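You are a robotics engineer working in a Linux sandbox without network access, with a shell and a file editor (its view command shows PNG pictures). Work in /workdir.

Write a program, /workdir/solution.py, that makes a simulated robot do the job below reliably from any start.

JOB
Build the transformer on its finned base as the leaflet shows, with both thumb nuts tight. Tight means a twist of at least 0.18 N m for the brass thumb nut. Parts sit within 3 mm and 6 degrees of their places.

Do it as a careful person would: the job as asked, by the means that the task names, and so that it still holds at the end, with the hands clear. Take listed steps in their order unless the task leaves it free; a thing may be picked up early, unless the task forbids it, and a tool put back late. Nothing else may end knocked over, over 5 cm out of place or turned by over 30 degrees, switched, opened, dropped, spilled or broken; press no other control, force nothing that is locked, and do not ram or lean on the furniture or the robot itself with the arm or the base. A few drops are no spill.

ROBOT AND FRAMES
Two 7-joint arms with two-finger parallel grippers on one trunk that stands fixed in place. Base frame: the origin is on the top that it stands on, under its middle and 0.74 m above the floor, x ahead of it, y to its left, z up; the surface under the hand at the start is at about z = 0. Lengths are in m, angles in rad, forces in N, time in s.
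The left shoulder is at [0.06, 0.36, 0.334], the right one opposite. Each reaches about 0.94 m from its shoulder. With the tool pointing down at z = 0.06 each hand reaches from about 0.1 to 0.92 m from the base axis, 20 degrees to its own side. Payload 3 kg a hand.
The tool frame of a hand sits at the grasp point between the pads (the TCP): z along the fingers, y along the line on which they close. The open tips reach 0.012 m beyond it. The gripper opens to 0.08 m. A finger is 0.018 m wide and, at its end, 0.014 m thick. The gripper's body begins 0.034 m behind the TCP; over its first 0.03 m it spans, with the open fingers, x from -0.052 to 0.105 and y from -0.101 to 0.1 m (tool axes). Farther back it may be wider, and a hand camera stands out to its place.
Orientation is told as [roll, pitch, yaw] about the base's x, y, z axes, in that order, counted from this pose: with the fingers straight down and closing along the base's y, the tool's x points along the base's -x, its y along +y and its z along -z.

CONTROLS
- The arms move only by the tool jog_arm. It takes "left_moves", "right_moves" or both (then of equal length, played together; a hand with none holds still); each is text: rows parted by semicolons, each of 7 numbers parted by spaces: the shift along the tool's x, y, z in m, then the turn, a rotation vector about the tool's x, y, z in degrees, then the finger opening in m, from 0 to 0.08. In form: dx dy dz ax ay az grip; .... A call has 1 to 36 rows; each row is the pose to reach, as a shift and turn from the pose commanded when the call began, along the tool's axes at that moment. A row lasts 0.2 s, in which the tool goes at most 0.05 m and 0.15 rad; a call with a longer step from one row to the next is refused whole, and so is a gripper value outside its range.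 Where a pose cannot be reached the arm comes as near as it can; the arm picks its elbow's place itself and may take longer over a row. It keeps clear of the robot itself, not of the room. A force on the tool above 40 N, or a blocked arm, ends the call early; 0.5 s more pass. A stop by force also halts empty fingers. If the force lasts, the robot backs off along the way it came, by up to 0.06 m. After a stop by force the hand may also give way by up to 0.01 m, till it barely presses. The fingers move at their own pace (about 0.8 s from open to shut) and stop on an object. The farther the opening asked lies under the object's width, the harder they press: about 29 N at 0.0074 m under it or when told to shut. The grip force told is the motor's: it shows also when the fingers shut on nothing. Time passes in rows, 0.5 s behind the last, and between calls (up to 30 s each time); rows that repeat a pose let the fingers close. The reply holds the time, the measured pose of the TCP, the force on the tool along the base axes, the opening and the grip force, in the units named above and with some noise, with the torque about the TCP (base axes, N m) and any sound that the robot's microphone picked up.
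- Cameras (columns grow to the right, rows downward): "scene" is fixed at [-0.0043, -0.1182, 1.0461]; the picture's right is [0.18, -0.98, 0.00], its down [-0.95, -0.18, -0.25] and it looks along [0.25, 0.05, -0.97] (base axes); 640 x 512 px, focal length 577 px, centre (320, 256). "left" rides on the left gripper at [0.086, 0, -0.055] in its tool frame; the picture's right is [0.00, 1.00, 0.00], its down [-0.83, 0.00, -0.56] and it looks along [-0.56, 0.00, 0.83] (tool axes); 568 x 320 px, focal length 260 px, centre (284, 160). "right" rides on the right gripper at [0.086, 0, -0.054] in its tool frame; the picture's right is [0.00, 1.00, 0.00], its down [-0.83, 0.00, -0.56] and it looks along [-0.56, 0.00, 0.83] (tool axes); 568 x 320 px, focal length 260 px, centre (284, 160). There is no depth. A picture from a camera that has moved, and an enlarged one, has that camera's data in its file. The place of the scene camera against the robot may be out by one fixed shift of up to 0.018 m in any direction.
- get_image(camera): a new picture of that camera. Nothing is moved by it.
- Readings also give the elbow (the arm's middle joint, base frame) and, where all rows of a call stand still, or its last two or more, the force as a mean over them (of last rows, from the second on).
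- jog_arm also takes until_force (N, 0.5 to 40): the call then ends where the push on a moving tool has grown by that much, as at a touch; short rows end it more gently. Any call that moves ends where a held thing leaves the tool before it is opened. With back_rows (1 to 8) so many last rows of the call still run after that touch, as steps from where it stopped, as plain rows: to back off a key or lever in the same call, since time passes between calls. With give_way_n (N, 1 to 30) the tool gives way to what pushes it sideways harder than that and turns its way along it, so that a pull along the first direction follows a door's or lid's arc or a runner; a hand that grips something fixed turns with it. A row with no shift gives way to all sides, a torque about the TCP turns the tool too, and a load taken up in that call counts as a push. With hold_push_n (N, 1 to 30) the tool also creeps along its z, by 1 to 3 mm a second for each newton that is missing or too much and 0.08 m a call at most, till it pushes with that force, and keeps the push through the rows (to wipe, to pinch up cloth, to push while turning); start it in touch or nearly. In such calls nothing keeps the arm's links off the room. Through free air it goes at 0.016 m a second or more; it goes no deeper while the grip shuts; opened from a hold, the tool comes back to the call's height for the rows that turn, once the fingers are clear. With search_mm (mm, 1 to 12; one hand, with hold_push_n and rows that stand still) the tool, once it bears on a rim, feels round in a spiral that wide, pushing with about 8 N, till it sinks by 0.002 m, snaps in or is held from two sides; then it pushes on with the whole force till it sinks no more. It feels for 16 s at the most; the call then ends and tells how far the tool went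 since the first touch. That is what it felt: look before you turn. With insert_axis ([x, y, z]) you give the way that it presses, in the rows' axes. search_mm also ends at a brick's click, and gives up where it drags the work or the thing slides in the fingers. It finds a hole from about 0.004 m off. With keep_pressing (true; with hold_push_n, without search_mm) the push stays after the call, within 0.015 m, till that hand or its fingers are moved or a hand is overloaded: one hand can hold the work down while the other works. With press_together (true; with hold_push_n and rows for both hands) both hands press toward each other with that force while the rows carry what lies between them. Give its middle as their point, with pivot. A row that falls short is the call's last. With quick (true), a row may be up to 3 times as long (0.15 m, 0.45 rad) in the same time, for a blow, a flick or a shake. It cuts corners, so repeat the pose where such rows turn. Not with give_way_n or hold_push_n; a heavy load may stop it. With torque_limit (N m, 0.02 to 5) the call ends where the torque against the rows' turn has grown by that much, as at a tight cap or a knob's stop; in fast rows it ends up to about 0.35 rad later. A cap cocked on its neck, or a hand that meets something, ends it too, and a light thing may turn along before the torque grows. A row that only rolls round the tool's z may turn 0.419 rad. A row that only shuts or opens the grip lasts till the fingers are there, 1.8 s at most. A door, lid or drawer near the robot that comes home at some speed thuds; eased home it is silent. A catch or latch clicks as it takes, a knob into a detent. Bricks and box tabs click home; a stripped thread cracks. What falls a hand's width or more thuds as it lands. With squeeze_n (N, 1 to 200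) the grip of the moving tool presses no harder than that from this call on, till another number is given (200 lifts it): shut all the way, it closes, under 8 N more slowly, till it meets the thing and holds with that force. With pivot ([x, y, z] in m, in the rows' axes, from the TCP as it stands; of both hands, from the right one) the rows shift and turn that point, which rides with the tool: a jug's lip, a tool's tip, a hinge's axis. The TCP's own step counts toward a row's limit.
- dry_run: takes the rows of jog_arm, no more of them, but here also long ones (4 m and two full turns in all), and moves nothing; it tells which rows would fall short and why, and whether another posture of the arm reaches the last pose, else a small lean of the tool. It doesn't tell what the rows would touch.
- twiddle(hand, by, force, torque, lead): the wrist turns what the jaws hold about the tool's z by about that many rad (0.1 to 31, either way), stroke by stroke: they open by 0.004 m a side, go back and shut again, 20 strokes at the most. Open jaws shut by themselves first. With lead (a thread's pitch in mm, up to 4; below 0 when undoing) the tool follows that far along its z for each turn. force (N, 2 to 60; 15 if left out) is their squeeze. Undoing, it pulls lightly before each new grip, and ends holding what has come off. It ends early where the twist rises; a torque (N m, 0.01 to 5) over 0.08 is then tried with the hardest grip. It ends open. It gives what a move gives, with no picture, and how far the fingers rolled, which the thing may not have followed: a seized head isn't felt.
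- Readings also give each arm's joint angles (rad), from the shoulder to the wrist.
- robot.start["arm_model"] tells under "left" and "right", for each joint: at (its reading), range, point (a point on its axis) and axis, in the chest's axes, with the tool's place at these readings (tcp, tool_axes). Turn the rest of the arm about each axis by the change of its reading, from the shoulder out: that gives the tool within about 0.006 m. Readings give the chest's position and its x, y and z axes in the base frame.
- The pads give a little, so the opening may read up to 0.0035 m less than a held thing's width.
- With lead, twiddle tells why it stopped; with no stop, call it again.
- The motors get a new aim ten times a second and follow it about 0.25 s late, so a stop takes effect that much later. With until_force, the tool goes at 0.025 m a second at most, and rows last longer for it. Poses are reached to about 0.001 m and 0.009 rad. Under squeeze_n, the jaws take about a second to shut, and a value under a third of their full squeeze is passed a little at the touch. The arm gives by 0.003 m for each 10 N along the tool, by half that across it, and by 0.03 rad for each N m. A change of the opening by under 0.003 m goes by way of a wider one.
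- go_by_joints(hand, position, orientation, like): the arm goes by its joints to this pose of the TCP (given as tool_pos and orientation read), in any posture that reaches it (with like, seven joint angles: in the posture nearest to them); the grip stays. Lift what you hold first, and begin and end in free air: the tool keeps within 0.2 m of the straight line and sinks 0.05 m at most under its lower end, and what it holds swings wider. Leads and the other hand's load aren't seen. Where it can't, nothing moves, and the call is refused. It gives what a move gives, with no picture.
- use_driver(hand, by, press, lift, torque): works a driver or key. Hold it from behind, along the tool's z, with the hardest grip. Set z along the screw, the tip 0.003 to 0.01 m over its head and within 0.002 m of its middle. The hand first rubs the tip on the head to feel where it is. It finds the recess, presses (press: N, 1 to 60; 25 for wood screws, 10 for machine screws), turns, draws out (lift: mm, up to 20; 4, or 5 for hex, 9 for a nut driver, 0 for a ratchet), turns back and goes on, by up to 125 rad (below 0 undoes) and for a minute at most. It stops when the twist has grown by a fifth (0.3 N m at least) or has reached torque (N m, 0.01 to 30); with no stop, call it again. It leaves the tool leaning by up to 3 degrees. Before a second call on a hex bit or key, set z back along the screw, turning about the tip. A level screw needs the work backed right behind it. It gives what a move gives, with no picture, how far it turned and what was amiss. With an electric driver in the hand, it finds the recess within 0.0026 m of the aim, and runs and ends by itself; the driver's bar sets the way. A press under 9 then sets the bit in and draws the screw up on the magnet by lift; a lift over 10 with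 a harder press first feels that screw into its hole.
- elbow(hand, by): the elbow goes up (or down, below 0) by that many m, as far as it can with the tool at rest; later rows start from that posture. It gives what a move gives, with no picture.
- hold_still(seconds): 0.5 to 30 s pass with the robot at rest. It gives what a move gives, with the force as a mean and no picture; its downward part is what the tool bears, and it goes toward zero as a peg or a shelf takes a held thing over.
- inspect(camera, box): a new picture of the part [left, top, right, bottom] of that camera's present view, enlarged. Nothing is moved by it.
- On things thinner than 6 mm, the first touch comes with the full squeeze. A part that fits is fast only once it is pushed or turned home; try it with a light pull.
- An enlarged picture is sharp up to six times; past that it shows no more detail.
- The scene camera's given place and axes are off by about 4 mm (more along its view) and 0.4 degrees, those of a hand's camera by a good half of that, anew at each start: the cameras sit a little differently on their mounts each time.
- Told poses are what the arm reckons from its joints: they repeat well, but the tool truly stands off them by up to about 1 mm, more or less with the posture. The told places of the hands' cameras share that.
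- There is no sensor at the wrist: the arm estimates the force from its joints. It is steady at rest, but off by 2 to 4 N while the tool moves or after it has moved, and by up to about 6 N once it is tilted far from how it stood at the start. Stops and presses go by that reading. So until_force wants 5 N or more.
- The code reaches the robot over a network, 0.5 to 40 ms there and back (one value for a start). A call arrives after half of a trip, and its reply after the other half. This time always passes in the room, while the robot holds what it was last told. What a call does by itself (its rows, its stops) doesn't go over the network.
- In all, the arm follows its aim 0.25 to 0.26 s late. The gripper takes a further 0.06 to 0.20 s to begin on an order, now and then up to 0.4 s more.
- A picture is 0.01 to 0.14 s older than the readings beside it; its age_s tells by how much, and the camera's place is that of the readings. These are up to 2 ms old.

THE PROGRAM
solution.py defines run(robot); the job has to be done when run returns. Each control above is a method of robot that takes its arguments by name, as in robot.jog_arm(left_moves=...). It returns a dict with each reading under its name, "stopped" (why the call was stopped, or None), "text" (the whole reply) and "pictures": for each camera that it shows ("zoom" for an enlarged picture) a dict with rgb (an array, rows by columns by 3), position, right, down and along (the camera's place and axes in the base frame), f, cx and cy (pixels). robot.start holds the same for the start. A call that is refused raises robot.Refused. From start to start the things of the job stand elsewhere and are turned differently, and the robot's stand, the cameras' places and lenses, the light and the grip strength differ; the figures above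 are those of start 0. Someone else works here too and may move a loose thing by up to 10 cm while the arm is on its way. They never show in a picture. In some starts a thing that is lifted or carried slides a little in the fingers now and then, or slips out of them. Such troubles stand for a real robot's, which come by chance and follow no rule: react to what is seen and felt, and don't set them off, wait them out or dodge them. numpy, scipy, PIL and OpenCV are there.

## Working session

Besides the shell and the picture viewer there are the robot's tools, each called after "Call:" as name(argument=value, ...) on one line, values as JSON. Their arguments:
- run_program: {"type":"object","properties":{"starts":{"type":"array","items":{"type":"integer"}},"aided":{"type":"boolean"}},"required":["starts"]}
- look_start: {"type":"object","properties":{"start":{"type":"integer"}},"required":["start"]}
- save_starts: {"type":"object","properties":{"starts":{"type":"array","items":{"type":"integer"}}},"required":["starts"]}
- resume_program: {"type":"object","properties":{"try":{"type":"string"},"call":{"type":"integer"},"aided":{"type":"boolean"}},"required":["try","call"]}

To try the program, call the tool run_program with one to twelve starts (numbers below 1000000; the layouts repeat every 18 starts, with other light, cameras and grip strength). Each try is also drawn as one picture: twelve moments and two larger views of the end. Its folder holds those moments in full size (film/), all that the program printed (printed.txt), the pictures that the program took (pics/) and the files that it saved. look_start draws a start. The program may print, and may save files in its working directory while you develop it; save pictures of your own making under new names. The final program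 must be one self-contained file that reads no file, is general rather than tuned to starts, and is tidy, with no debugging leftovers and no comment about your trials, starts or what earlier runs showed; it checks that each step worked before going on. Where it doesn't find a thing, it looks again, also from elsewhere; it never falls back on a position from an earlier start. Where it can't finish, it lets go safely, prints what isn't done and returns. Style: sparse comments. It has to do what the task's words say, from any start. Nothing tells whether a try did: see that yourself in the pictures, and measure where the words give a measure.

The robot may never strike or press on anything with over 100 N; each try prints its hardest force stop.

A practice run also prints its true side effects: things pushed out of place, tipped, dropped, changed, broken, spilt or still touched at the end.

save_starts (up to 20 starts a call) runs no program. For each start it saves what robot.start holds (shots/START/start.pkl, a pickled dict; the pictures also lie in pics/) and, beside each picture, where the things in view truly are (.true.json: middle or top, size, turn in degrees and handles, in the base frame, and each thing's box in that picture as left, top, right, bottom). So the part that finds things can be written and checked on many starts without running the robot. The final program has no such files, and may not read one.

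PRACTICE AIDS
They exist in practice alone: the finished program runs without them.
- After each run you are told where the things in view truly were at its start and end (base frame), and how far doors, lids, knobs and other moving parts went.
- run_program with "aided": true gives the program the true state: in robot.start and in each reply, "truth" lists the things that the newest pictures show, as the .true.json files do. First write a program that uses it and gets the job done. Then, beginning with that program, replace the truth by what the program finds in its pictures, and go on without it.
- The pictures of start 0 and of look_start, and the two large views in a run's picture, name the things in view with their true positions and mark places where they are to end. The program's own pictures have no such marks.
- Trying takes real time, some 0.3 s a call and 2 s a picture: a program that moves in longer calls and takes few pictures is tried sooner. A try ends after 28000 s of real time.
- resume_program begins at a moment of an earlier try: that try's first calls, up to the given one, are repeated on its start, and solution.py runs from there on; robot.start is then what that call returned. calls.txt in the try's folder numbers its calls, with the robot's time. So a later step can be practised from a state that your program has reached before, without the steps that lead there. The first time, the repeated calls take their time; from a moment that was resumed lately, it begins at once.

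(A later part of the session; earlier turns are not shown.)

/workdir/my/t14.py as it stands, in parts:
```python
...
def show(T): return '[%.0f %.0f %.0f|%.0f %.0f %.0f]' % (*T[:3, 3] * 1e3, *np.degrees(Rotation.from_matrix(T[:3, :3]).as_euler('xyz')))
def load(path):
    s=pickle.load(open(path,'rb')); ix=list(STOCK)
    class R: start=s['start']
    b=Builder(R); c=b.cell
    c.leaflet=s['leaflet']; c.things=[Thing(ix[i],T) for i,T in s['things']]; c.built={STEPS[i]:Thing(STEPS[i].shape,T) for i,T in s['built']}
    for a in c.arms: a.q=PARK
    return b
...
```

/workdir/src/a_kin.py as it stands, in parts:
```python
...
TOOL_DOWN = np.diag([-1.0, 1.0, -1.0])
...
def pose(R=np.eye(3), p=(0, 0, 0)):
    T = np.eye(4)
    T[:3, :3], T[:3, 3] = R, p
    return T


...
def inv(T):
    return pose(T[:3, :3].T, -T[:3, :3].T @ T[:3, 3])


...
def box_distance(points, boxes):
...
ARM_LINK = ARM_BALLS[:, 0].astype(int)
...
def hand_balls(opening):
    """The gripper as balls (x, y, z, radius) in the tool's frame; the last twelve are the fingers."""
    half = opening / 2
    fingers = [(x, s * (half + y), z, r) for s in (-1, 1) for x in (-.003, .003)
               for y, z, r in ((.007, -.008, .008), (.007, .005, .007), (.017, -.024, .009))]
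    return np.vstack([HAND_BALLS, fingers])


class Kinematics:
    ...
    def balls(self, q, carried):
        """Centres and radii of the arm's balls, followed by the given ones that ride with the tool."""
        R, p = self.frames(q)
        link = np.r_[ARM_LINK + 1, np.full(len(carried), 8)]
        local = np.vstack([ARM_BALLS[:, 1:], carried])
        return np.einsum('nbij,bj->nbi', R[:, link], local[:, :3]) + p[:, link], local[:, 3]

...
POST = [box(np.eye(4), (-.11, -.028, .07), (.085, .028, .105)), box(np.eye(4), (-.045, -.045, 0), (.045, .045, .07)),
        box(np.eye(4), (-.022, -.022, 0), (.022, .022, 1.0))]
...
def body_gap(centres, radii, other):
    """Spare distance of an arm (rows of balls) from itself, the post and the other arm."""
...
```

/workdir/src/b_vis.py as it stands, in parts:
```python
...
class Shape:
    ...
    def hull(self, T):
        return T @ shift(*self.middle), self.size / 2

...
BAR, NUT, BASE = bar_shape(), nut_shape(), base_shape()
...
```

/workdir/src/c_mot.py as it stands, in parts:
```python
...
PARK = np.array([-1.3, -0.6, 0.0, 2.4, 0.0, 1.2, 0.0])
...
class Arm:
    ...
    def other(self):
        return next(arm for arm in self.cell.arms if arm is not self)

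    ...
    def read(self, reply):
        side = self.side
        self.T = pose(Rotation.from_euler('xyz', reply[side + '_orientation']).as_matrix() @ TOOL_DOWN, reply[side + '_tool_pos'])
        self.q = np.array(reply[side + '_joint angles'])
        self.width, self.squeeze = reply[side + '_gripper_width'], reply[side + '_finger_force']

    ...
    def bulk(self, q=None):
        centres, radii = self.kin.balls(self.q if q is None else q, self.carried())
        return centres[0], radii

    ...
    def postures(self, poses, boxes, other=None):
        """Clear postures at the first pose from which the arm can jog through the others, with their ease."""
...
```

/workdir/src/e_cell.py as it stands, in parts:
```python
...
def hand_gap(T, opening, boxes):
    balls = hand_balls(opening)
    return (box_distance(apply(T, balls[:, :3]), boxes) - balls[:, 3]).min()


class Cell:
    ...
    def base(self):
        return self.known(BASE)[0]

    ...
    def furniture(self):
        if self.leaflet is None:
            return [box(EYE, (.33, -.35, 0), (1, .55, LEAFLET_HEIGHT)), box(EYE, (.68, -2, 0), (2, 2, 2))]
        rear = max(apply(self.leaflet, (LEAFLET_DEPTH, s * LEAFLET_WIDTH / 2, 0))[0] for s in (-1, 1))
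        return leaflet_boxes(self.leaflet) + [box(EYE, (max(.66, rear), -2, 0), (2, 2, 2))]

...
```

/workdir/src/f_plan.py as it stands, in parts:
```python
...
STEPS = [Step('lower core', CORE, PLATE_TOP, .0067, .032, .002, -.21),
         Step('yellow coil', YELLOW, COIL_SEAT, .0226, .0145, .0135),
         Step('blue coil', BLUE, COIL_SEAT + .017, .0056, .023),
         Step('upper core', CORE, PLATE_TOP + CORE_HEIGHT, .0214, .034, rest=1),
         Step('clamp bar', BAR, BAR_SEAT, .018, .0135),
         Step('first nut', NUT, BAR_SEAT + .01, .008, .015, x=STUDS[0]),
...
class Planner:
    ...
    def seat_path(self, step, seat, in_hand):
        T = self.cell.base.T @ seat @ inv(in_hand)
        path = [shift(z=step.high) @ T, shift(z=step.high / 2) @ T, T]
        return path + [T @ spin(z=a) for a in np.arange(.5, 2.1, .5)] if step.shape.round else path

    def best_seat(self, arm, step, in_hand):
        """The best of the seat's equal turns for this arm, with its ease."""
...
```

```bash
cd /workdir && cat src/b_vis.py; cat my/dev.py my/p1.py my/ed.py my/t14.py
```

```text
# ---------------------------------------------------------------- the parts

PLATE_TOP, FRAME_TOP, STUD_TOP, STUDS = 0.026, 0.0327, 0.109, (0.047, -0.047)
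CORE_HEIGHT, YOKE = 0.0325, 0.0099
NUT_HEIGHT, THREAD = 0.016, 0.001
EYE, OVER, ON_SIDE, ON_END = np.eye(4), spin(x=PI), spin(x=PI / 2), spin(y=PI / 2)
SIGNS = np.array([(x, y, z) for x in (-1, 1) for y in (-1, 1) for z in (-1, 1)])


def ring(outer, inner, z0, z1):
    (a, b), (c, d) = outer, inner
    return [((-a, -b, z0), (a, -d, z1)), ((-a, d, z0), (a, b, z1)), ((-a, -d, z0), (-c, d, z1)), ((c, -d, z0), (a, d, z1))]


def block_edges(blocks, hidden=(), chamfer=0.0, bevelled=()):
    """Edge points of some blocks as rows: point, direction, the normals of the two faces, chamfer."""
    solids, rows = [box(EYE, lo, hi) for lo, hi in (*blocks, *hidden)], []
    for lo, hi in np.array(blocks):
        for along, i, j in ((0, 1, 2), (1, 0, 2), (2, 0, 1)):
            count = int((hi[along] - lo[along]) / .002)
            for si, sj in ((-1, -1), (-1, 1), (1, -1), (1, 1)):
                t, n1, n2 = np.eye(3)[along], si * np.eye(3)[i], sj * np.eye(3)[j]
                p = np.tile(np.where(n1 + n2 > 0, hi, lo), (count, 1))
                p[:, along] = np.linspace(lo[along], hi[along], 2 * count + 1)[1::2]
                free = np.minimum(*(box_distance(p + 2e-4 * side, solids) for side in (n1 - n2, n2 - n1))) > 0
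                bevel = chamfer * np.isin(p[:, 2], bevelled)
                rows.append(np.c_[p, np.tile(np.r_[t, n1, n2], (count, 1)), bevel][free])
    return np.vstack(rows)


def rim_edges(x, y, z, chamfer=0.0):
    rows = block_edges([((-x, -y, z - .001), (x, y, z))], (), chamfer, [z])
    return rows[rows[:, 2] == z]


def circle_edges(x, z, radius, outward, face):
    a = np.linspace(0, 2 * PI, int(max(14, radius * 6000)), endpoint=False)
    out = np.c_[np.cos(a), np.sin(a), 0 * a]
    return np.c_[out * radius + [x, 0, z], np.cross(UP, out), out * outward, out * 0 + UP * face, 0 * a]


class Shape:
    """A part as blocks, edges and upright rods, with its origin in the middle of its underside."""

    def __init__(self, name, colour, blocks, edges, rods=(), rests=(), folds=2, reversible=False):
        self.name, self.colour, self.edges, self.rods, self.round = name, colour, np.vstack(edges), rods, folds > 2
        self.solids = [box(EYE, lo, hi) for lo, hi in blocks]
        self.points = np.vstack([apply(T, SIGNS * half) for T, half in self.solids])
        low, high = self.points.min(0), self.points.max(0)
        self.middle, self.size = (low + high) / 2, high - low
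        self.corners = self.middle + SIGNS * self.size / 2
        self.balance = np.average([T[:3, 3] for T, _ in self.solids], 0, [half.prod() for _, half in self.solids])
        self.painted = self.solids
        centred = shift(*-self.middle)
        self.rests = [self.grounded(R @ centred) for R in (EYE, *rests)]
        self.symmetries = [inv(centred) @ spin(z=2 * PI * k / folds) @ R @ centred
                           for R in (EYE, OVER)[:1 + reversible] for k in range(folds)]

    def grounded(self, T):
        return shift(z=-apply(T, self.points)[:, 2].min()) @ T

    def outline(self, eye):
        """Points, directions and vagueness of the edges that face an eye given in the part's own frame."""
        p, t, n1, n2, chamfer = np.split(self.edges, [3, 6, 9, 12], axis=1)
        a, b = dot(eye - p, n1)[:, None], dot(eye - p, n2)[:, None]
        both = (a > 0) & (b > 0)
        p = p - chamfer * np.where(both, (n1 + n2) / 2, np.where((a > 0) == (a + b > 0), n1, n2))
        facing = ((a > 0) | (b > 0))[:, 0]
        points, directions, vague = [p[facing]], [t[facing]], (.7 * chamfer * both)[facing, 0]
        for x, radius, z0, z1 in self.rods:
            offset = (eye - [x, 0, 0]) * [1, 1, 0]
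            k = min(radius / max(np.linalg.norm(offset), 1e-6), 1.0)
            z = np.arange(z0, z1, .002)[:, None] * UP
            for side in (-1, 1):
                points.append(z + [x, 0, 0] + radius * (k * unit(offset) + side * np.sqrt(1 - k * k) * np.cross(UP, unit(offset))))
                directions.append(z * 0 + UP)
        points = np.vstack(points)
        return points, np.vstack(directions), np.pad(vague, (0, len(points) - len(vague)))

    def boxes(self, T):
        return moved(T, self.solids)

    def hull(self, T):
        return T @ shift(*self.middle), self.size / 2

    def balls(self, T):
        counts = np.ceil(self.size / .018).astype(int)
        steps = self.size / counts
        centres = self.middle - self.size / 2 + (np.array(list(np.ndindex(*counts))) + .5) * steps
        return np.c_[apply(T, centres), np.full(len(centres), np.linalg.norm(steps) / 2.4)]


def core_shape():
    legs = ((-.03257, -.0225), (-.0098, .0098), (.0225, .03257))
    blocks = [((-.03257, -.0135, 0), (.03257, .0135, YOKE))] + [((a, -.0135, YOKE), (b, .0135, CORE_HEIGHT)) for a, b in legs]
    return Shape('core', 'grey', blocks, [block_edges(blocks, (), .001, [CORE_HEIGHT])], rests=(OVER, ON_SIDE, ON_END))


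def coil_shape(colour, height):
    flange, hole, thick = (.02157, .0262), (.0102, .0139), .0012
    flanges = ring(flange, hole, height - thick, height) + ring(flange, hole, 0, thick)
    winding = ring((.0205, .025), hole, thick, height - thick)
    return Shape(colour + ' coil', colour, flanges + winding, [block_edges(flanges, winding)], rests=(ON_SIDE, ON_END), reversible=True)


def bar_shape():
    blocks = [((-.059, -.01, 0), (.059, .01, .01))]
    holes = [circle_edges(x, z, .0037, -1, face) for x in STUDS for z, face in ((0, -1), (.01, 1))]
    return Shape('clamp bar', 'red', blocks, [block_edges(blocks, (), .0008, [0, .01])] + holes, rests=(ON_SIDE,), reversible=True)


def nut_shape():
    blocks = [((-x, -y, z0), (x, y, z1)) for x, y, z0, z1 in (
        (.009, .009, .0055, NUT_HEIGHT), (.013, .004, .0055, .0145), (.004, .013, .0055, .0145), (.005, .005, 0, .0055))]
    circles = [circle_edges(0, z, radius, 0, face) for z, radius, face in (
        (NUT_HEIGHT, .0118, 1), (NUT_HEIGHT, .0032, 1), (.0055, .0118, -1), (0, .007, -1), (0, .0032, -1))]
    return Shape('nut', 'brass', blocks, circles, [(0, .013, .007, .015)], (OVER, ON_SIDE, spin(x=.75)), folds=12)


def base_shape():
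    blocks = ([((-.069, -.044, 0), (.069, .044, PLATE_TOP))] + ring((.036, .017), (.0329, .0139), PLATE_TOP, FRAME_TOP)
              + [((x - .0019, -.0019, PLATE_TOP), (x + .0019, .0019, STUD_TOP)) for x in STUDS])
    edges = [rim_edges(.07, .0448, PLATE_TOP, .0014), rim_edges(.036, .017, PLATE_TOP), rim_edges(.036, .017, FRAME_TOP),
             rim_edges(.0329, .0139, PLATE_TOP)] + [circle_edges(x, STUD_TOP, .0021, 0, 1) for x in STUDS]
    shape = Shape('base', 'any', blocks, edges, [(x, *rod) for x in STUDS for rod in ((.0028, .036, .092), (.003, .094, .108))])
    shape.painted = [box(EYE, (-.07, -.045, PLATE_TOP - .003), (.07, .045, PLATE_TOP))]
    return shape


CORE, YELLOW, BLUE = core_shape(), coil_shape('yellow', .017), coil_shape('blue', .027)
BAR, NUT, BASE = bar_shape(), nut_shape(), base_shape()


# ---------------------------------------------------------------- vision

def finger_boxes(T, opening):
    half = opening / 2
    spans = (((-.0105, half - .001, -.01), (.0105, half + .0155, .0135)), ((-.012, half + .002, -.04), (.012, half + .028, -.006)))
    return [box(T @ spin(z=a), lo, hi) for a in (0, PI) for lo, hi in spans]


def blocked(points, eye, boxes):
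    hit = np.zeros(len(points), bool)
    for T, half in boxes:
        p = (points - T[:3, 3]) @ T[:3, :3]
        d = (eye - T[:3, 3]) @ T[:3, :3] - p
        d[np.abs(d) < 1e-12] = 1e-12
        half = np.maximum(half - 1.5e-4, 0)
        a, b = (-half - p) / d, (half - p) / d
        enter, leave = np.minimum(a, b).max(1), np.maximum(a, b).min(1)
        hit |= (leave > np.maximum(enter, .0015 / np.linalg.norm(d, axis=1))) & (enter < 1)
    return hit


class View:
    """A picture with the pose of the tool that carries its camera (or of a fixed camera) and that camera's mount."""

    def __init__(self, picture, holder, mount=EYE, screens=()):
        self.rgb = picture['rgb']
        self.image = cv2.GaussianBlur(self.rgb.astype(np.float32), (0, 0), .7)
        self.light = cv2.GaussianBlur(255 * (self.rgb.astype(np.float32) / 255) ** 2.2, (0, 0), .7)
        self.f, self.centre = picture['f'], np.array([picture['cx'], picture['cy']]) - .5
        self.holder, self.camera, self.screens = holder, holder @ mount, list(screens)
        self.limit = np.array(self.rgb.shape[1::-1]) - 1

    @property
    def eye(self):
        return self.camera[:3, 3]

    def project(self, points, camera=None):
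        camera = self.camera if camera is None else camera
        q = (points - camera[:3, 3]) @ camera[:3, :3]
        return self.centre + self.f * q[..., :2] / np.maximum(q[..., 2:], 1e-3)

    def inside(self, uv, border=2):
        return ((uv > border) & (uv < self.limit - border)).all(-1)

    def ground(self, uv, z):
        """Where the rays through pixels meet the level z."""
        q = (np.asarray(uv) - self.centre) / self.f
        rays = np.concatenate([q, np.ones_like(q[..., :1])], -1) @ self.camera[:3, :3].T
        return self.eye + rays * (z - self.eye[2]) / np.minimum(rays[..., 2:], -1e-3)

    def pixels_per_m(self, point):
        return self.f / max((point - self.eye) @ self.camera[:3, 2], .02)

    def edges(self, shape, T, screens=()):
        """The part's edge points that this view shows: own coordinates, pixels, normals and vagueness."""
        p, t, vague = shape.outline(apply(inv(T), self.eye))
        world = apply(T, p)
        uv = self.project(world)
        along = self.project(apply(T, p + 1e-4 * t)) - uv
        keep = self.inside(uv) & (np.linalg.norm(along, axis=1) > 2.5e-5 * self.pixels_per_m(T[:3, 3]))
        keep[keep] = ~blocked(world[keep], self.eye, shape.boxes(T) + list(screens) + self.screens)
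        along = unit(along[keep])
        return p[keep], uv[keep], np.c_[-along[:, 1], along[:, 0]], vague[keep]

    def find_edges(self, uv, normals, reach):
        """Offsets along the normals to the likeliest edge within reach (pixels), and its strength."""
        most = np.max(reach)
        step = max(.5, most / 14)
        image = self.light if step <= .7 else cv2.GaussianBlur(self.light, (0, 0), step * .8)
        s = np.arange(-np.ceil(most / step) - 2, np.ceil(most / step) + 2.5) * step
        profile = 0
        for k in (-3, 0, 3):
            g = (uv + k * step * normals[:, ::-1] * [1, -1])[:, None] + s[:, None] * normals[:, None]
            profile = profile + cv2.remap(image, g.astype(np.float32), None, cv2.INTER_LINEAR, borderMode=cv2.BORDER_REPLICATE) / 3
        slope = np.linalg.norm(profile[:, 2:] - profile[:, :-2], axis=2)
        slope *= (100 / (profile.mean((1, 2))[:, None] + 4)) ** .7
        middle, s = slope[:, 1:-1], s[2:-2]
        peak = (middle >= slope[:, :-2]) & (middle > slope[:, 2:])
        far = np.abs(s) / np.reshape(reach, (-1, 1))
        merit = peak * (far < 1.1) * (np.minimum(middle, 22) + .08 * middle) * np.exp(-far ** 2)
        i, k = np.arange(len(uv)), merit.argmax(1)
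        a, b, c = slope[i, k], slope[i, k + 1], slope[i, k + 2]
        return s[k] + step * np.clip(.5 * (a - c) / np.minimum(a - 2 * b + c, -1e-6), -1, 1), b * (merit.max(1) > 0)


def nudge(T, d, centre=np.zeros(3)):
    """The pose shifted by d[:3] and turned by d[3:] about a point, all in its own axes."""
    R = turn(d[3:6])
    return T @ pose(R, d[:3] + centre - R @ centre)


def play(shifts, turns, axes=EYE):
    """The stiffness of a pose that is known to so much along and about some axes, for a part that has the given pose in them."""
    return block_diag(*(axes[:3, :3].T * np.broadcast_to(s, 3) ** -2.0 @ axes[:3, :3] for s in (shifts, turns)))


def fit(views, shape, T, stiffness, screens=(), reach=.003, riders=()):
    """Fits a part's pose to the edges in some views; twelve rows of stiffness free the camera's mount too.

    Screens are boxes that hide edges, and so are riders, which are given in the part's own frame.
    Returns the pose, the share of the edge points that the pictures bear out, and the mount's change.
    """
    prior, x, free = T, np.zeros(12), len(stiffness)
    cameras = [v.camera for v in views]
    share = 0.0
    for scale in (1, .7, .5, .35, .25, .18, .12, .1, .1):
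        data, agree = [], []
        for view, camera in zip(views, cameras):
            view.camera = nudge(camera, x[6:])
            now = nudge(prior, x, shape.middle)
            p, uv, normals, vague = view.edges(shape, now, [*screens, *moved(now, riders)])
            if len(p) < 12:
                continue
            density = view.pixels_per_m(T[:3, 3])
            span = max(2.0, max(scale * reach, .0004) * density)
            offset, strength = view.find_edges(uv, normals, span + vague * density)
            weight = np.clip((strength - 3) / 12, 0, 1) * min(1, 60 / len(p))
            data.append((view, camera, p, uv + offset[:, None] * normals, normals, weight, max(.35, span / 5) + 2 * vague * density))
            agree.append((strength > 4.5) & (np.abs(offset) < max(.9, .0003 * density) + vague * density))
        if not data:
            break
        share = np.concatenate(agree).mean()

        def misses(y):
            P = nudge(prior, y, shape.middle)
            return np.concatenate([dot(v.project(apply(P, p), nudge(c, y[6:])) - uv, n) / s for v, c, p, uv, n, _, s in data])

        weight = np.concatenate([d[5] for d in data])
        r = misses(x)
        J = np.array([misses(x + 1e-6 * e) - r for e in np.eye(12)[:free]]).T / 1e-6
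        step = np.zeros(free)
        for _ in range(6):
            w = weight / (1 + (r + J @ step) ** 2)
            step = -np.linalg.solve(J.T @ (w[:, None] * J) + stiffness, J.T @ (w * r) + stiffness @ x[:free])
        x[:free] += step
    for view, camera in zip(views, cameras):
        view.camera = camera
    return nudge(prior, x, shape.middle), share, nudge(EYE, x[6:])


# ======== development harness
import pickle as _pk, os as _os, time as _time, sys as _sys
np.set_printoptions(precision=2, suppress=True, linewidth=200)
_LOG = open('dev.txt', 'w'); _N = [0]; _CALLS = [0]; _NOW = [0]; _CELL = [None]
def _p(*a):
    print('[%d %.0fs]' % (_CALLS[0], _NOW[0]), *a, file=_LOG); _LOG.flush()
def _show(T): return '[%.1f %.1f %.1f|%.1f %.1f %.1f]' % (*T[:3, 3] * 1e3, *np.degrees(Rotation.from_matrix(T[:3, :3]).as_euler('xyz')))
def _overlay(v, shape, T, screens, tag):
    im = v.rgb[:, :, ::-1].copy()
    p, uv, n, vg = v.edges(shape, T, screens)
    if len(p):
        vg = vg * v.pixels_per_m(T[:3, 3]); off, st = v.find_edges(uv, n, 3 + vg); off = np.maximum(abs(off) - vg, 0)
        for (a, b), o, s in zip(uv, off, st): cv2.circle(im, (int(a * 16), int(b * 16)), 12, (255, 0, 255) if abs(o) < 1 and s > 4.5 else (0, 0, 255), -1, cv2.LINE_AA, 4)
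    cv2.putText(im, '%d %s' % (_N[0], tag), (4, 14), 0, .45, (0, 255, 255), 1)
    cv2.imwrite('ov_%03d.jpg' % _N[0], im, [1, 88])
_fit = fit; _FITS = open('fits.pkl', 'wb')
_view = Arm.view
def _view2(self, *a):
    v = _view(self, *a); v.call = _CALLS[0]; return v
Arm.view = _view2
_jog = Arm.jog
def _jog2(self, target, *a, **k):
    self._target = target
    return _jog(self, target, *a, **k)
Arm.jog = _jog2
def fit(views, shape, T, spread, screens=(), *a, **k):
    r = _fit(views, shape, T, spread, screens, *a, **k)
    who = _sys._getframe(1).f_code.co_name
    if who != 'recognise':
        _N[0] += 1
        _p('  fit#%d' % _N[0], who, shape.name, 'share %.2f' % r[1], 'n', len(views[-1].edges(shape, r[0], screens)[0]), 'd', _show(inv(T) @ r[0]), ('mount ' + _show(r[2])) if len(views) > 1 else '')
        _overlay(views[-1], shape, r[0], screens, who + ' ' + shape.name)
        _pk.dump(dict(n=_N[0], who=who, shape=shape.name, T=T, spread=spread, screens=screens, a=a, k=k, r=r, views=[(cv2.imencode('.png', v.rgb)[1], v.f, v.centre, v.holder, v.camera, v.screens) for v in views]), _FITS); _FITS.flush()
    return r
_rec = recognise
def recognise(view, shape, spot, *a, **k):
    T = _rec(view, shape, spot, *a, **k); _N[0] += 1
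    _p('  recognise#%d' % _N[0], shape.name, spot.round(3) * 1e3, None if T is None else _show(T))
    _overlay(view, shape, shift(z=9) if T is None else T, (), 'rec ' + shape.name)
    v = view
    _pk.dump(dict(n=_N[0], who='recognise', shape=shape.name, spot=spot, a=a, k=k, r=T, hidden=cv2.imencode('.png', v.hidden.astype(np.uint8))[1], views=[(cv2.imencode('.png', v.rgb)[1], v.f, v.centre, v.holder, v.camera, v.screens)]), _FITS); _FITS.flush()
    return T
_act = Arm.act
def _act2(self, control, **k):
    try: r = _act(self, control, **k)
    except Exception as e:
        _p(self.side, control, 'REFUSED', e, 'q', self.q, 'like', np.array(k.get('like', 0)), 'from', _show(self.T), 'to', np.array(k.get('position', 0)) * 1e3, np.degrees(k.get('orientation', 0))); raise
    _NOW[0] = r['time']
    extra = {a: b for a, b in k.items() if not a.endswith('_moves') and a not in ('hand', 'position', 'orientation', 'like')}
    if 'roll' == _sys._getframe(1).f_code.co_name and ';' not in k[self.side + '_moves'] and not r['stopped'] and 'crack' not in r['text']: return r
    if control != 'go_by_joints' or r['stopped'] or np.abs(self.q - k['like']).max() > .2:
        _p(self.side, control, _sys._getframe(3).f_code.co_name + '<' + _sys._getframe(4).f_code.co_name, extra or '', 'p', (self.T[:3, 3] * 1e3).round(1), ('err ' + _show(shift(*-self._target[:3, 3]) @ self.T @ inv(pose(self._target[:3, :3])))) if control == 'jog_arm' and hasattr(self, '_target') else '', 'w %.1f' % (self.width * 1e3), 'ff', r[self.side + '_finger_force'], 'F', np.array(r[self.side + '_force']), (r['stopped'] or '')[:110], 'SHORT' if 'out of reach' in r['text'] else '')
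    if control not in ('jog_arm', 'go_by_joints', 'twiddle') or (r['stopped'] and 'until_force' not in k) or 'ound' in r['text'].replace('round', '') or 'crack' in r['text']: _p('TEXT', ' | '.join(l for l in r['text'].split('\n') if not l.startswith(('left_', 'right_', 'chest'))))
    return r
Arm.act = _act2
def _trace(cls, name, after=None):
    f = getattr(cls, name)
    def g(self, *a, **k):
        t = _time.process_time()
        _p('>>', name, *[getattr(x, 'name', getattr(x, 'side', '')) for x in a])
        try: r = f(self, *a, **k)
        except Trouble as e:
            _p('!!', name, e); raise
        if after: _p('<<', name, after(self, r, *a), 'cpu %.1f' % (_time.process_time() - t))
        return r
    setattr(cls, name, g)
_trace(Planner, 'plan', lambda s, r, *a: (r[0].arm.side, _show(r[0].thing.T), 'tool', _show(r[0].thing.T @ r[0].G @ pose(TOOL_DOWN)), r[0].run_up, float(round(r[0].merit, 2)), None if r[1] is None else (_show(r[1].thing.T), 'tool', _show(r[1].thing.T @ r[1].G @ pose(TOOL_DOWN)))))
_trace(Cell, 'calibrate', lambda s, r, arm: _show(inv(arm.nominal_mount) @ arm.mount) + ' base ' + _show(s.base.T))
for _n in ('pick', 'insert', 'lay_down', 'verify', 'run_down', 'wring', 'recover', 'hand_at', 'retake', 'find_on_base'):
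    if hasattr(Builder, _n): _trace(Builder, _n)
_press = Arm.press
def _press2(self, *a, **k):
    self._target = self.T
    return _press(self, *a, **k)
Arm.press = _press2
class _Counting:
    def __init__(self, robot): self._r = robot
    def __getattr__(self, n):
        v = getattr(self._r, n)
        if n in ('start', 'Refused'): return v
        def f(**k):
            r = v(**k)
            _CALLS[0] += 1
            return r
        return f
def _save_state(b, name):
    c = b.cell
    ix = list(STOCK)
    _pk.dump(dict(call=_CALLS[0], leaflet=c.leaflet, heading=c.heading, things=[(ix.index(t.shape), t.T) for t in c.things], built=[(STEPS.index(k), t.T) for k, t in c.built.items()],
                  arms=[(a.mount, a.calibrated, a.grip, None if a.load is None else ix.index(a.load.shape), a.in_hand) for a in c.arms],
                  start={k: v for k, v in c.robot.start.items() if k != 'truth'}), open(name + '.pkl', 'wb'))
    _p('STATE', name, _CALLS[0])
def _load_state(robot, path):
    s = _pk.load(open(path, 'rb')); ix = list(STOCK)
    class R(_Counting):
        start = {**s['start'], **{k: v for k, v in robot.start.items() if k != 'pictures'}}
    b = Builder(R(robot)); c = b.cell; _CALLS[0] = s['call']
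    c.leaflet = s['leaflet']; c.heading = s.get('heading', c.heading); c.things = [Thing(ix[i], T) for i, T in s['things']]; c.built = {STEPS[i]: Thing(STEPS[i].shape, T) for i, T in s['built']}
    for a, (m, cal, g, l, ih) in zip(c.arms, s['arms']):
        a.mount, a.calibrated, a.grip, a.load, a.in_hand = m, cal, g, None if l is None else Thing(ix[l], EYE), ih
    return b
import threading as _th
def _dog():
    t0 = _time.time()
    while True:
        _time.sleep(5)
        if _time.process_time() > 1500 or _time.time() - t0 > 6000:
            print('WATCHDOG', file=_LOG); _LOG.flush(); _os._exit(3)
_th.Thread(target=_dog, daemon=True).start()

def _truth(b, side='left'):
    r = b.cell.robot.get_image(camera=side)
    return ' '.join('%s %s %.1f' % (t['name'][-4:], np.round(np.array(t['centre']) * 1e3, 1), t['yaw']) for t in r.get('truth', []) if 'nut' in t['name'] or 'base' in t['name'] or 'bar' in t['name'])
_carry = Builder.carry_out; _K = [0]
def _carry2(self, step, finish):
    _save_state(self, 'state%d' % _K[0]); _K[0] += 1
    return _carry(self, step, finish)
Builder.carry_out = _carry2
_run = run
def run(robot):
    _run(_Counting(robot))
def sub(path, old, new, count=1):
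    path='/workdir/src/'+path
    s = open(path).read()
    assert s.count(old) >= 1, (path, old)
    open(path, 'w').write(s.replace(old, new, count))
def between(path, a, b, new):
    path='/workdir/src/'+path
    s = open(path).read()
    i = s.index(a); j = s.index(b, i) if b else len(s)
    open(path, 'w').write(s[:i] + new + s[j:])
A,B,C,D,E,P,G='a_kin.py b_vis.py c_mot.py d_find.py e_cell.py f_plan.py g_job.py'.split()
import pickle,sys,json,time,os
exec(''.join(open('src/'+f).read() for f in sorted(os.listdir('src'))))
np.set_printoptions(precision=3,suppress=True,linewidth=220)
def show(T): return '[%.0f %.0f %.0f|%.0f %.0f %.0f]' % (*T[:3, 3] * 1e3, *np.degrees(Rotation.from_matrix(T[:3, :3]).as_euler('xyz')))
def load(path):
    s=pickle.load(open(path,'rb')); ix=list(STOCK)
    class R: start=s['start']
    b=Builder(R); c=b.cell
    c.leaflet=s['leaflet']; c.things=[Thing(ix[i],T) for i,T in s['things']]; c.built={STEPS[i]:Thing(STEPS[i].shape,T) for i,T in s['built']}
    for a in c.arms: a.q=PARK
    return b
if __name__=='__main__':
    b=load('runs/032_start7/state2.pkl'); c=b.cell
    for t in c.things: print(t.shape.name,show(t.T))
    g,pl=b.planner.plan(STEPS[2]); arm=g.arm
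    poses=[back(g.thing.T@g.G,d) for d in (g.run_up,g.run_up/2,0)]
    q,e=arm.postures(poses,c.obstacles()); print(q,e)
    q=arm.posture(poses); print(q, arm.gaps(q[None],c.obstacles(),arm.carried(),arm.other.bulk()))
    cen,r=arm.kin.balls(q,arm.carried()); print('post',(box_distance(cen[0],POST)-r).round(3)); 
    o=arm.other.bulk(); print('other',(np.linalg.norm(cen[0][:,None]-o[0],axis=2)-r[:,None]-o[1]).min(1).round(3))
    t=time.time()
    try: print(arm.route(q))
    except Trouble as e: print(e)
    print(time.time()-t)
```

```bash
cd /workdir && ls runs | tail -20 && cat runs/036_start23/printed.txt | head -20 && grep -v "fit#" runs/036_start23/dev.txt | head -40; cat my/t5.py; cat my/t15.py; cat my/p5.py
```

```text
032_start2
032_start4
032_start7
032_start9
033_start2
034_start7
035_start10
035_start3
036_start19
036_start23
036_start24
036_start25
036_start26
036_start27
036_start29
036_start30
036_start31
036_start33
036_start34
036_start35
lower core: its seat is out of reach
lower core: its seat is out of reach
lower core: its seat is out of reach
lower core: its seat is out of reach
lower core: its seat is out of reach
lower core: its seat is out of reach
lower core: its seat is out of reach
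lower core: its seat is out of reach
lower core: its seat is out of reach
Stopped because it took too many tries. Not done: seat the lower core, seat the yellow coil, seat the blue coil, seat the upper core, seat the clamp bar, put on the first nut, tighten the second nut, tighten the first nut.
[1 2s] left jog_arm run<<module>  p [635.1 154.8 445.9]  w 80.0 ff 0.1 F [-0.9  0.   0.9]  
[8 9s]   recognise#1 base [244. 234.  30.] [244.1 233.4 -2.8|-0.0 0.1 74.4]
[9 9s]   recognise#2 yellow coil [241. -58.  17.] [239.7 -61.9 1.8|-0.2 0.2 78.6]
[10 9s]   recognise#3 blue coil [499. 209.  27.] [501.5 207.2 0.8|0.1 0.1 148.8]
[11 9s]   recognise#4 core [355. 298.  30.] [357.1 297.6 -0.2|-0.0 -0.0 89.4]
[12 9s]   recognise#5 core [ 390. -127.   30.] [391.3 -134.8 33.3|-180.0 0.2 100.9]
[13 9s]   recognise#6 nut [ 286. -216.   16.] [284.6 -222.0 -0.0|-0.1 0.0 0.0]
[16 13s]   recognise#7 nut [-64. 608.  16.] None
[22 21s]   recognise#8 nut [ 310. -395.   16.] [308.0 -397.8 1.5|-0.0 0.0 0.0]
[25 23s]   recognise#9 clamp bar [ 433. -407.   10.] [433.6 -411.4 0.9|0.1 0.2 133.1]
[25 23s] STATE state0 25
[25 23s] >> plan lower core
[25 23s] << plan ('right', '[357.0 297.6 0.0|0.0 0.0 89.4]', 'tool', '[357.1 299.6 32.0|-0.0 -12.0 -90.6]', 0.06, 1.46, None) cpu 0.0
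[25 23s] >> calibrate right
[32 31s]   recognise#10 base [244. 234.  26.] [244.7 235.3 2.1|-0.0 -0.2 73.8]
[32 31s] << calibrate [-0.8 1.5 -1.4|-0.1 0.3 -0.8] base [244.3 234.8 4.3|-0.0 -0.0 75.1] cpu 1.5
[32 31s] >> plan lower core
[32 31s] !! plan its seat is out of reach
[32 31s] >> recover lower core 
[33 33s] right jog_arm set_grip<recover  p [313.7 225.6 169.7] err [-0.2 0.0 0.0|0.2 -0.0 -0.1] w 80.0 ff 0.0 F [-1.  -0.6  0.3]  
[34 33s] >> plan lower core
[34 33s] !! plan its seat is out of reach
[34 33s] >> recover lower core 
[35 34s] right jog_arm set_grip<recover  p [313.7 225.6 169.7] err [0.0 0.0 0.0|0.0 0.0 0.0] w 80.0 ff 0.0 F [-1.  -0.5  0.3]  
[36 34s] >> plan lower core
[36 34s] !! plan its seat is out of reach
[36 34s] >> recover lower core 
[37 35s] right jog_arm set_grip<recover  p [313.7 225.7 169.7] err [0.0 0.1 0.0|0.0 0.0 0.0] w 80.0 ff 0.0 F [-0.8 -0.6  0.4]  
[38 35s] >> plan lower core
[38 35s] !! plan its seat is out of reach
[38 35s] >> recover lower core 
[39 36s] right jog_arm set_grip<recover  p [313.7 225.7 169.7] err [0.0 0.0 0.0|0.0 0.0 0.0] w 80.0 ff 0.2 F [-0.7 -0.7  0.5]  
[40 36s] >> plan lower core
[40 36s] !! plan its seat is out of reach
[40 36s] >> recover lower core 
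[41 37s] right jog_arm set_grip<recover  p [313.7 225.6 169.7] err [0.0 -0.1 0.0|0.0 0.0 0.0] w 80.0 ff 0.0 F [-0.8 -0.6  0.4]  
[42 37s] >> plan lower core
[42 37s] !! plan its seat is out of reach
[42 37s] >> recover lower core 
[43 38s] right jog_arm set_grip<recover  p [313.7 225.7 169.7] err [0.0 0.1 0.0|0.0 0.0 0.0] w 80.0 ff 0.1 F [-0.8 -0.7  0.7]  
import pickle,sys,json,time,os
exec(''.join(open('src/'+f).read() for f in sorted(os.listdir('src'))))
np.set_printoptions(precision=3,suppress=True,linewidth=220)
def show(T): return '[%.0f %.0f %.0f|%.0f %.0f %.0f]' % (*T[:3, 3] * 1e3, *np.degrees(Rotation.from_matrix(T[:3, :3]).as_euler('xyz')))
def setup(i):
    class R: start=pickle.load(open(f'shots/{i}/start.pkl','rb'))
    b=Builder(R); c=b.cell
    for t in json.load(open(f'shots/{i}/pics/000_scene.true.json'))['things']:
        T=flat(*t['centre'][:2],np.radians(t['yaw']))
        if t['name']=='leaflet': c.leaflet=T@spin(z=PI/2)@shift(-.0965); continue
        sh={'transformer base':BASE,'ferrite core':CORE,'clamp bar':BAR,'brass thumb nut':NUT}.get(t['name']) or (YELLOW if t['size'][2]<.02 else BLUE)
        c.things.append(Thing(sh,T@sh.rests[1 if t['tilt'] else 0]))
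    for a in c.arms: a.q=PARK
    return b
def chain(b,step):
    s=''
    for _ in range(4):
        g,pl=b.planner.plan(step)
        s+=g.arm.side[0]+'%.1f'%g.merit
        if pl is None: return g.thing,s
        s+='(%s -> %s %s)'%(show(g.thing.T@g.G@pose(TOOL_DOWN)),show(pl.thing.T),show(pl.thing.T@g.G@pose(TOOL_DOWN))); g.thing.T=pl.rest
    raise Trouble('loop '+s)
def one(i):
    b=setup(i); c=b.cell; out=[]; t=time.time()
    for step in STEPS:
        try:
            if not c.known(step.shape): out.append('-'); continue
            th,s=chain(b,step)
            c.things.remove(th); c.built[step]=Thing(step.shape,step.seat); out.append(s)
        except Trouble as e: out.append('FAIL(%s)'%e)
    return ' '.join(map(str,(i,*out,'%.0fs'%(time.time()-t))))
if __name__=='__main__':
    from multiprocessing import Pool
    with Pool(2) as p:
        for o in p.imap(one,[int(a) for a in sys.argv[1:]] or sorted(set(range(18))-{1,2,5,17})): print(o,flush=True)
import sys; sys.argv=sys.argv[:1]+sys.argv[1:]
src=open('my/t5.py').read().split("if __name__")[0]; exec(src)
def case(n):
    if n==0:
        b=setup(3); c=b.cell; th=c.known(YELLOW)[0]; c.things.remove(c.known(CORE)[0]); c.built={s:Thing(s.shape,s.seat) for s in STEPS[:1]}
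    if n==1:
        b=setup(3); c=b.cell; th=c.known(BAR)[0]; c.things=[t for t in c.things if t.shape in (BASE,BAR,NUT)]; c.built={s:Thing(s.shape,s.seat) for s in STEPS[:4]}
    if n==2:
        b=setup(10); c=b.cell; th=c.known(CORE)[0]; c.things=[t for t in c.things if t.shape in (BASE,BAR,NUT) or t is th]; c.built={s:Thing(s.shape,s.seat) for s in STEPS[:3]}
    return b,c,th
def score(n):
    b,c,th=case(n); boxes=c.obstacles(th); out=[]
    for G,awk in side_grasps(th,(0,-.25,-.45,-.6,.3,.55,.75,.9,1.05,1.2)):
        for skew in (0,.3,-.3,.55,-.55):
            T=th.T@G; T=pose(turn([0,0,skew])@T[:3,:3],T[:3,3])
            w=span(th.shape,G)/np.cos(skew)+.018*abs(np.tan(skew))+.012
            if w>.08: continue
            hg=min(hand_gap(back(T,d),w,boxes+POST) for d in (0,.015,.03,.05))
            if hg<0: continue
            for arm in c.arms:
                q=arm.kin.postures(T); q=q[(q[:,3]<2.92)&(q[:,3]>.6)]
                if not len(q): continue
                cen,r=arm.kin.balls(q,hand_balls(w)); links=slice(np.searchsorted(ARM_LINK,2),len(ARM_LINK))
                room=(np.minimum(box_distance(cen[:,links],boxes),cen[:,links,2])-r[links]).min(1)-.02
                bg=body_gap(cen,r,arm.other.bulk(PARK)); s=np.minimum(room,bg); k=s.argmax()
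                out.append((min(s[k],hg),arm.side,show(T@pose(TOOL_DOWN)),skew,'hg %.3f room %.3f body %.3f awk %.2f w %.3f'%(hg,room[k],bg[k],awk,w),q[k]))
    out.sort(key=lambda o:-o[0])
    return '\n'.join(' '.join(map(str,(round(o[0],4),*o[1:]))) for o in out[:14]+[o for o in out if o[3]==0][:5])
if __name__=='__main__':
    from multiprocessing import Pool
    with Pool(2) as p:
        for o in p.imap(score,range(3)): print(o,'\n',flush=True)

def _dry(b, arm, T):
    ch = inv(arm.T) @ T; st = np.r_[ch[:3, 3], np.degrees(rotvec(ch))]
    n = 8
    rows = '; '.join(' '.join('%.5f' % v for v in (*st * k / n, arm.grip)) for k in range(1, n + 1))
    r = b.cell.robot.dry_run(**{arm.side + '_moves': rows})
    return ' | '.join(l for l in r['text'].split('\n') if not l.startswith(('left_', 'right_', 'chest')))
def run(robot):
    b = Builder(_Counting(robot)); b.start(); c = b.cell; L, R = c.arms
    three = any(np.linalg.norm(t.middle[:2] - [.131, .256]) < .02 for t in c.things)
    if three:
        cands = [(R, (.128, .241, .0145), 77, -14, .055), (R, (.141, .254, .0145), 167, -14, .064), (R, (.131, .256, .0145), 167, 0, .064), (R, (.128, .241, .0145), 77, 0, .055)]
    else:
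        cands = [(R, (.085, -.010, .026), -61, 60, .046), (L, (.085, -.010, .026), -61, 60, .046), (R, (.085, -.010, .026), -78, 60, .04)]
        for arm, yaw, pitch in ((R, 1.9, 1.1), (R, 2.6, 1.0), (R, 3.1, .7), (L, -1.9, 1.1), (L, -2.6, 1.0)):
            T = camera_pose(np.array([.04, 0, .06]), .25, yaw, pitch)
            try:
                arm.go([T]); v = c.look(arm)
            except Trouble as e:
                _p('PROBE no view', e); continue
            im = cv2.resize(v.rgb[:, :, ::-1], None, fx=2, fy=2, interpolation=cv2.INTER_CUBIC)
            for B, half in POST:
                uv = (v.project(apply(B, SIGNS * half)) + .5) * 2
                for i in range(8):
                    for j in range(i):
                        if np.abs(SIGNS[i] - SIGNS[j]).sum() == 2 and np.abs(uv[[i, j]]).max() < 5000: cv2.line(im, tuple(uv[i].astype(int)), tuple(uv[j].astype(int)), (0, 255, 255), 1)
            cv2.imwrite('post_%s_%.1f.jpg' % (arm.side, yaw), im)
    for arm, p, yaw, pitch, w in cands:
        T = pose(Rotation.from_euler('xyz', [0, pitch, yaw], degrees=True).as_matrix() @ TOOL_DOWN, p)
        for up in (.1, .13, .16):
            pre = shift(*(np.array([.25, -.7 if three else -.3, 1]) * up * .7)) @ back(T, up * .3)
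            q, ease = arm.postures([pre], c.obstacles())
            if len(q): break
        else:
            _p('PROBE no pre', p, yaw, pitch); continue
        qs = arm.kin.postures(T); qs = qs[(qs[:, 3] < 2.92)]
        cen, r = arm.kin.balls(qs, hand_balls(w)); bg = body_gap(cen, r, arm.other.bulk(PARK))
        good = qs[bg > bg.max() - .002]; good = good[np.argsort(-arm.kin.slack(good))[:10]]
        goal = q[np.argmin(np.abs(q[:, None] - good[None]).max(2).min(1))]
        try:
            arm.other.park(); arm.travel(goal); arm.set_grip(w)
        except Trouble as e:
            _p('PROBE no way', e); continue
        _p('PROBE', arm.side, p, yaw, pitch, 'model %.4f' % bg.max(), 'q', arm.q, _dry(b, arm, T))
        if three:
            for dy in (.01, .02, .03, .04): _p('PROBE   nearer', dy, _dry(b, arm, shift(-.5 * dy, .87 * dy) @ T))
        else:
            for dx in (.01, .02, .04): _p('PROBE   nearer', dx, _dry(b, arm, shift(-dx) @ T))
```

```bash
cd /workdir && ls runs/036_start23 | head -50; ls runs/036_start23/film; ls shots | head -50
```

```text
calls.txt
dev.txt
film
film.png
fits.pkl
ov_001.jpg
ov_002.jpg
ov_003.jpg
ov_004.jpg
ov_005.jpg
ov_006.jpg
ov_007.jpg
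ov_008.jpg
ov_009.jpg
ov_010.jpg
ov_011.jpg
ov_012.jpg
ov_013.jpg
pics
printed.txt
solution.py
state0.pkl
00_0s.png
01_6s.png
02_11s.png
03_11s.png
04_17s.png
05_23s.png
06_28s.png
07_34s.png
08_39s.png
09_39s.png
10_45s.png
11_49s.png
0
1
10
11
12
13
14
15
16
17
2
3
4
5
6
7
8
9
```

View /workdir/runs/036_start23/film.png

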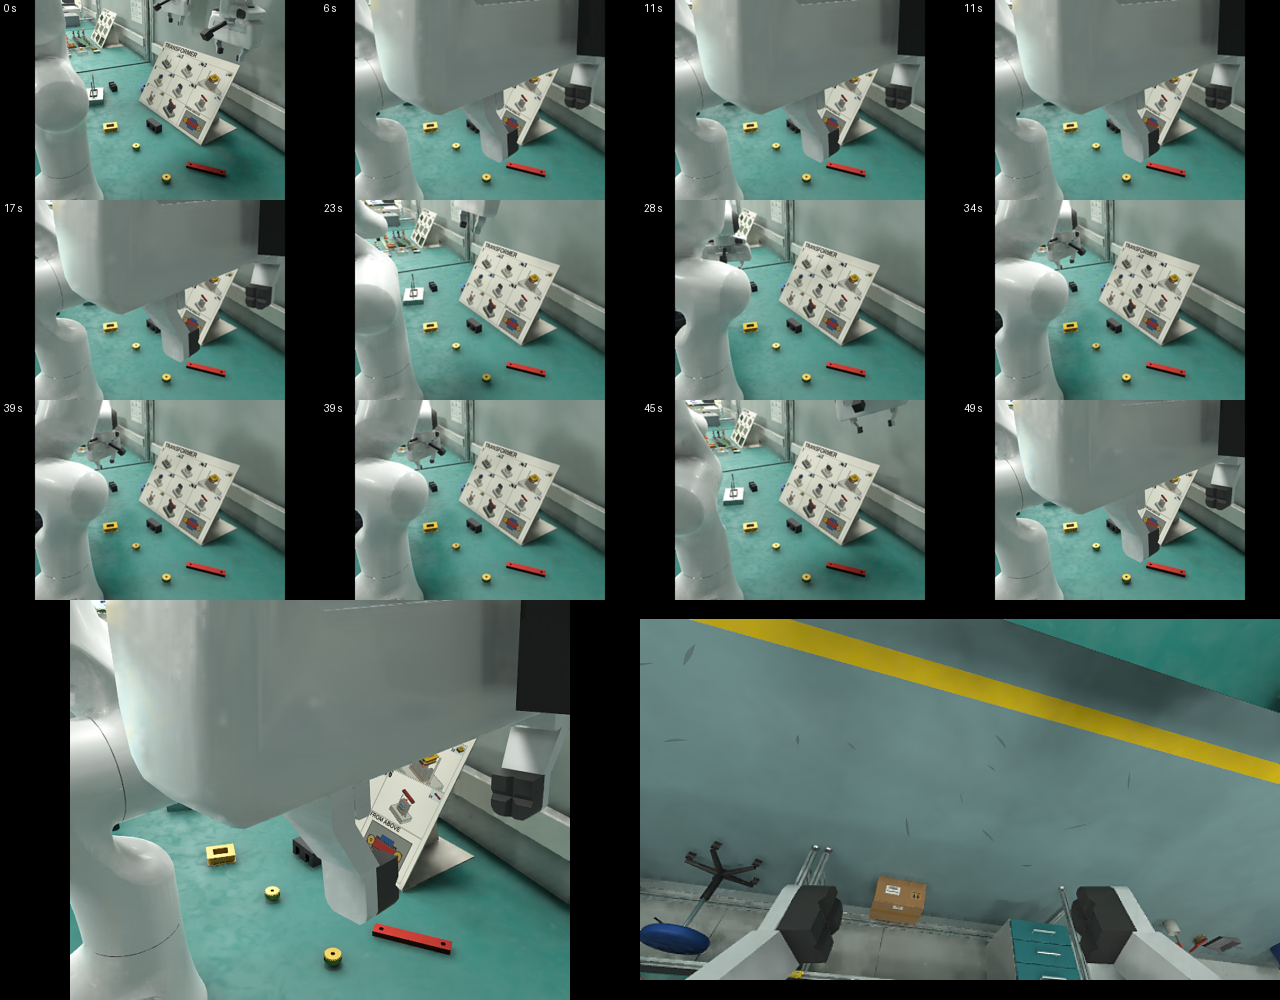

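```bash
cd /workdir && cat > my/t17.py <<'EOF'
exec(open('my/t14.py').read().split("if __name__")[0])
b=load('runs/036_start23/state0.pkl'); c=b.cell
for t in c.things: print(t.shape.name,show(t.T))
for z in (0,.0043):
  c.base.T[2,3]=z
  for step in STEPS:
    print(z, step.name,[ (a.side,round(b.planner.best_seat(a,step,inv(step.grasp))[1],2)) for a in c.arms])
step=STEPS[0]
for a in c.arms:
    for seat in step.seats:
        path=b.planner.seat_path(step,seat,inv(step.grasp))
        boxes = c.furniture() + POST + [t.shape.hull(t.T) for t in c.things if t.shape is not BASE]
        print(a.side,[round(hand_gap(T,.06,boxes),3) for T in path])
        for T in path:
            q=a.kin.postures(T); 
            if not len(q): print('none'); continue
            cen,r=a.kin.balls(q,hand_balls(.05)); bg=body_gap(cen,r,a.other.bulk(PARK))
            links = slice(np.searchsorted(ARM_LINK, 2), len(ARM_LINK))
            room = (np.minimum(box_distance(cen[:, links], boxes), cen[:, links, 2]) - r[links]).min(1)
            k=np.minimum(bg,room-.02).argmax()
            print('  ',show(T@pose(TOOL_DOWN)),len(q),q[k],bg[k].round(3),room[k].round(3))
EOF
OMP_NUM_THREADS=1 python3 my/t17.py
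```

```text
base [244 234 0|-0 0 74]
yellow coil [240 -62 0|-0 0 79]
blue coil [502 207 0|-0 -0 149]
core [357 298 0|0 0 89]
core [391 -135 33|180 -0 101]
nut [285 -222 0|-0 0 0]
nut [308 -398 0|-0 0 0]
clamp bar [434 -411 0|0 0 133]
0 lower core [('left', 0), ('right', np.float64(0.01))]
0 yellow coil [('left', 0), ('right', 0)]
0 blue coil [('left', 0), ('right', 0)]
0 upper core [('left', 0), ('right', 0)]
0 clamp bar [('left', 0), ('right', 0)]
0 first nut [('left', 0), ('right', 0)]
0 second nut [('left', 0), ('right', np.float64(0.65))]
0.0043 lower core [('left', 0), ('right', np.float64(0.0))]
0.0043 yellow coil [('left', 0), ('right', 0)]
0.0043 blue coil [('left', 0), ('right', 0)]
0.0043 upper core [('left', 0), ('right', 0)]
0.0043 clamp bar [('left', 0), ('right', 0)]
0.0043 first nut [('left', 0), ('right', 0)]
0.0043 second nut [('left', 0), ('right', np.float64(0.58))]
left [np.float64(0.15), np.float64(0.104), np.float64(0.072)]
none
   [244 232 119|-0 -12 74] 16 [ 0.469  0.112  0.451  2.704  2.688 -0.51  -0.506] 0.046 0.115
   [244 232 62|-0 -12 74] 40 [ 0.748  0.29   0.24   2.715  2.452 -0.361 -0.187] 0.032 0.101
left [np.float64(0.148), np.float64(0.102), np.float64(0.07)]
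none
   [245 235 119|0 -12 -106] 30 [ 0.951  0.01  -0.764  2.818 -2.551 -0.396  0.93 ] 0.033 0.186
   [245 235 62|0 -12 -106] 46 [-0.135  0.192  0.143  2.933 -1.966 -0.19   0.132] 0.019 0.141
right [np.float64(0.15), np.float64(0.104), np.float64(0.072)]
   [244 232 175|-0 -12 74] 32 [ 1.578  0.358 -0.306  2.111  0.226  0.488 -0.187] 0.0 0.041
   [244 232 119|-0 -12 74] 37 [ 0.926  0.485  0.325  2.103 -0.348  0.386  0.212] 0.014 0.089
   [244 232 62|-0 -12 74] 35 [-2.351 -0.656 -2.709  2.045 -0.69   0.35   0.451] 0.025 0.111
right [np.float64(0.148), np.float64(0.102), np.float64(0.07)]
   [245 235 175|0 -12 -106] 26 [ 0.826  0.58   0.521  1.713 -0.303  1.148 -2.979] -0.024 0.112
   [245 235 119|0 -12 -106] 25 [ 0.62   0.786  0.775  1.708 -0.583  1.129 -2.82 ] -0.011 0.153
   [245 235 62|0 -12 -106] 24 [ 0.696  0.857  0.669  1.697 -0.595  1.033 -2.82 ] -0.01 0.141
```

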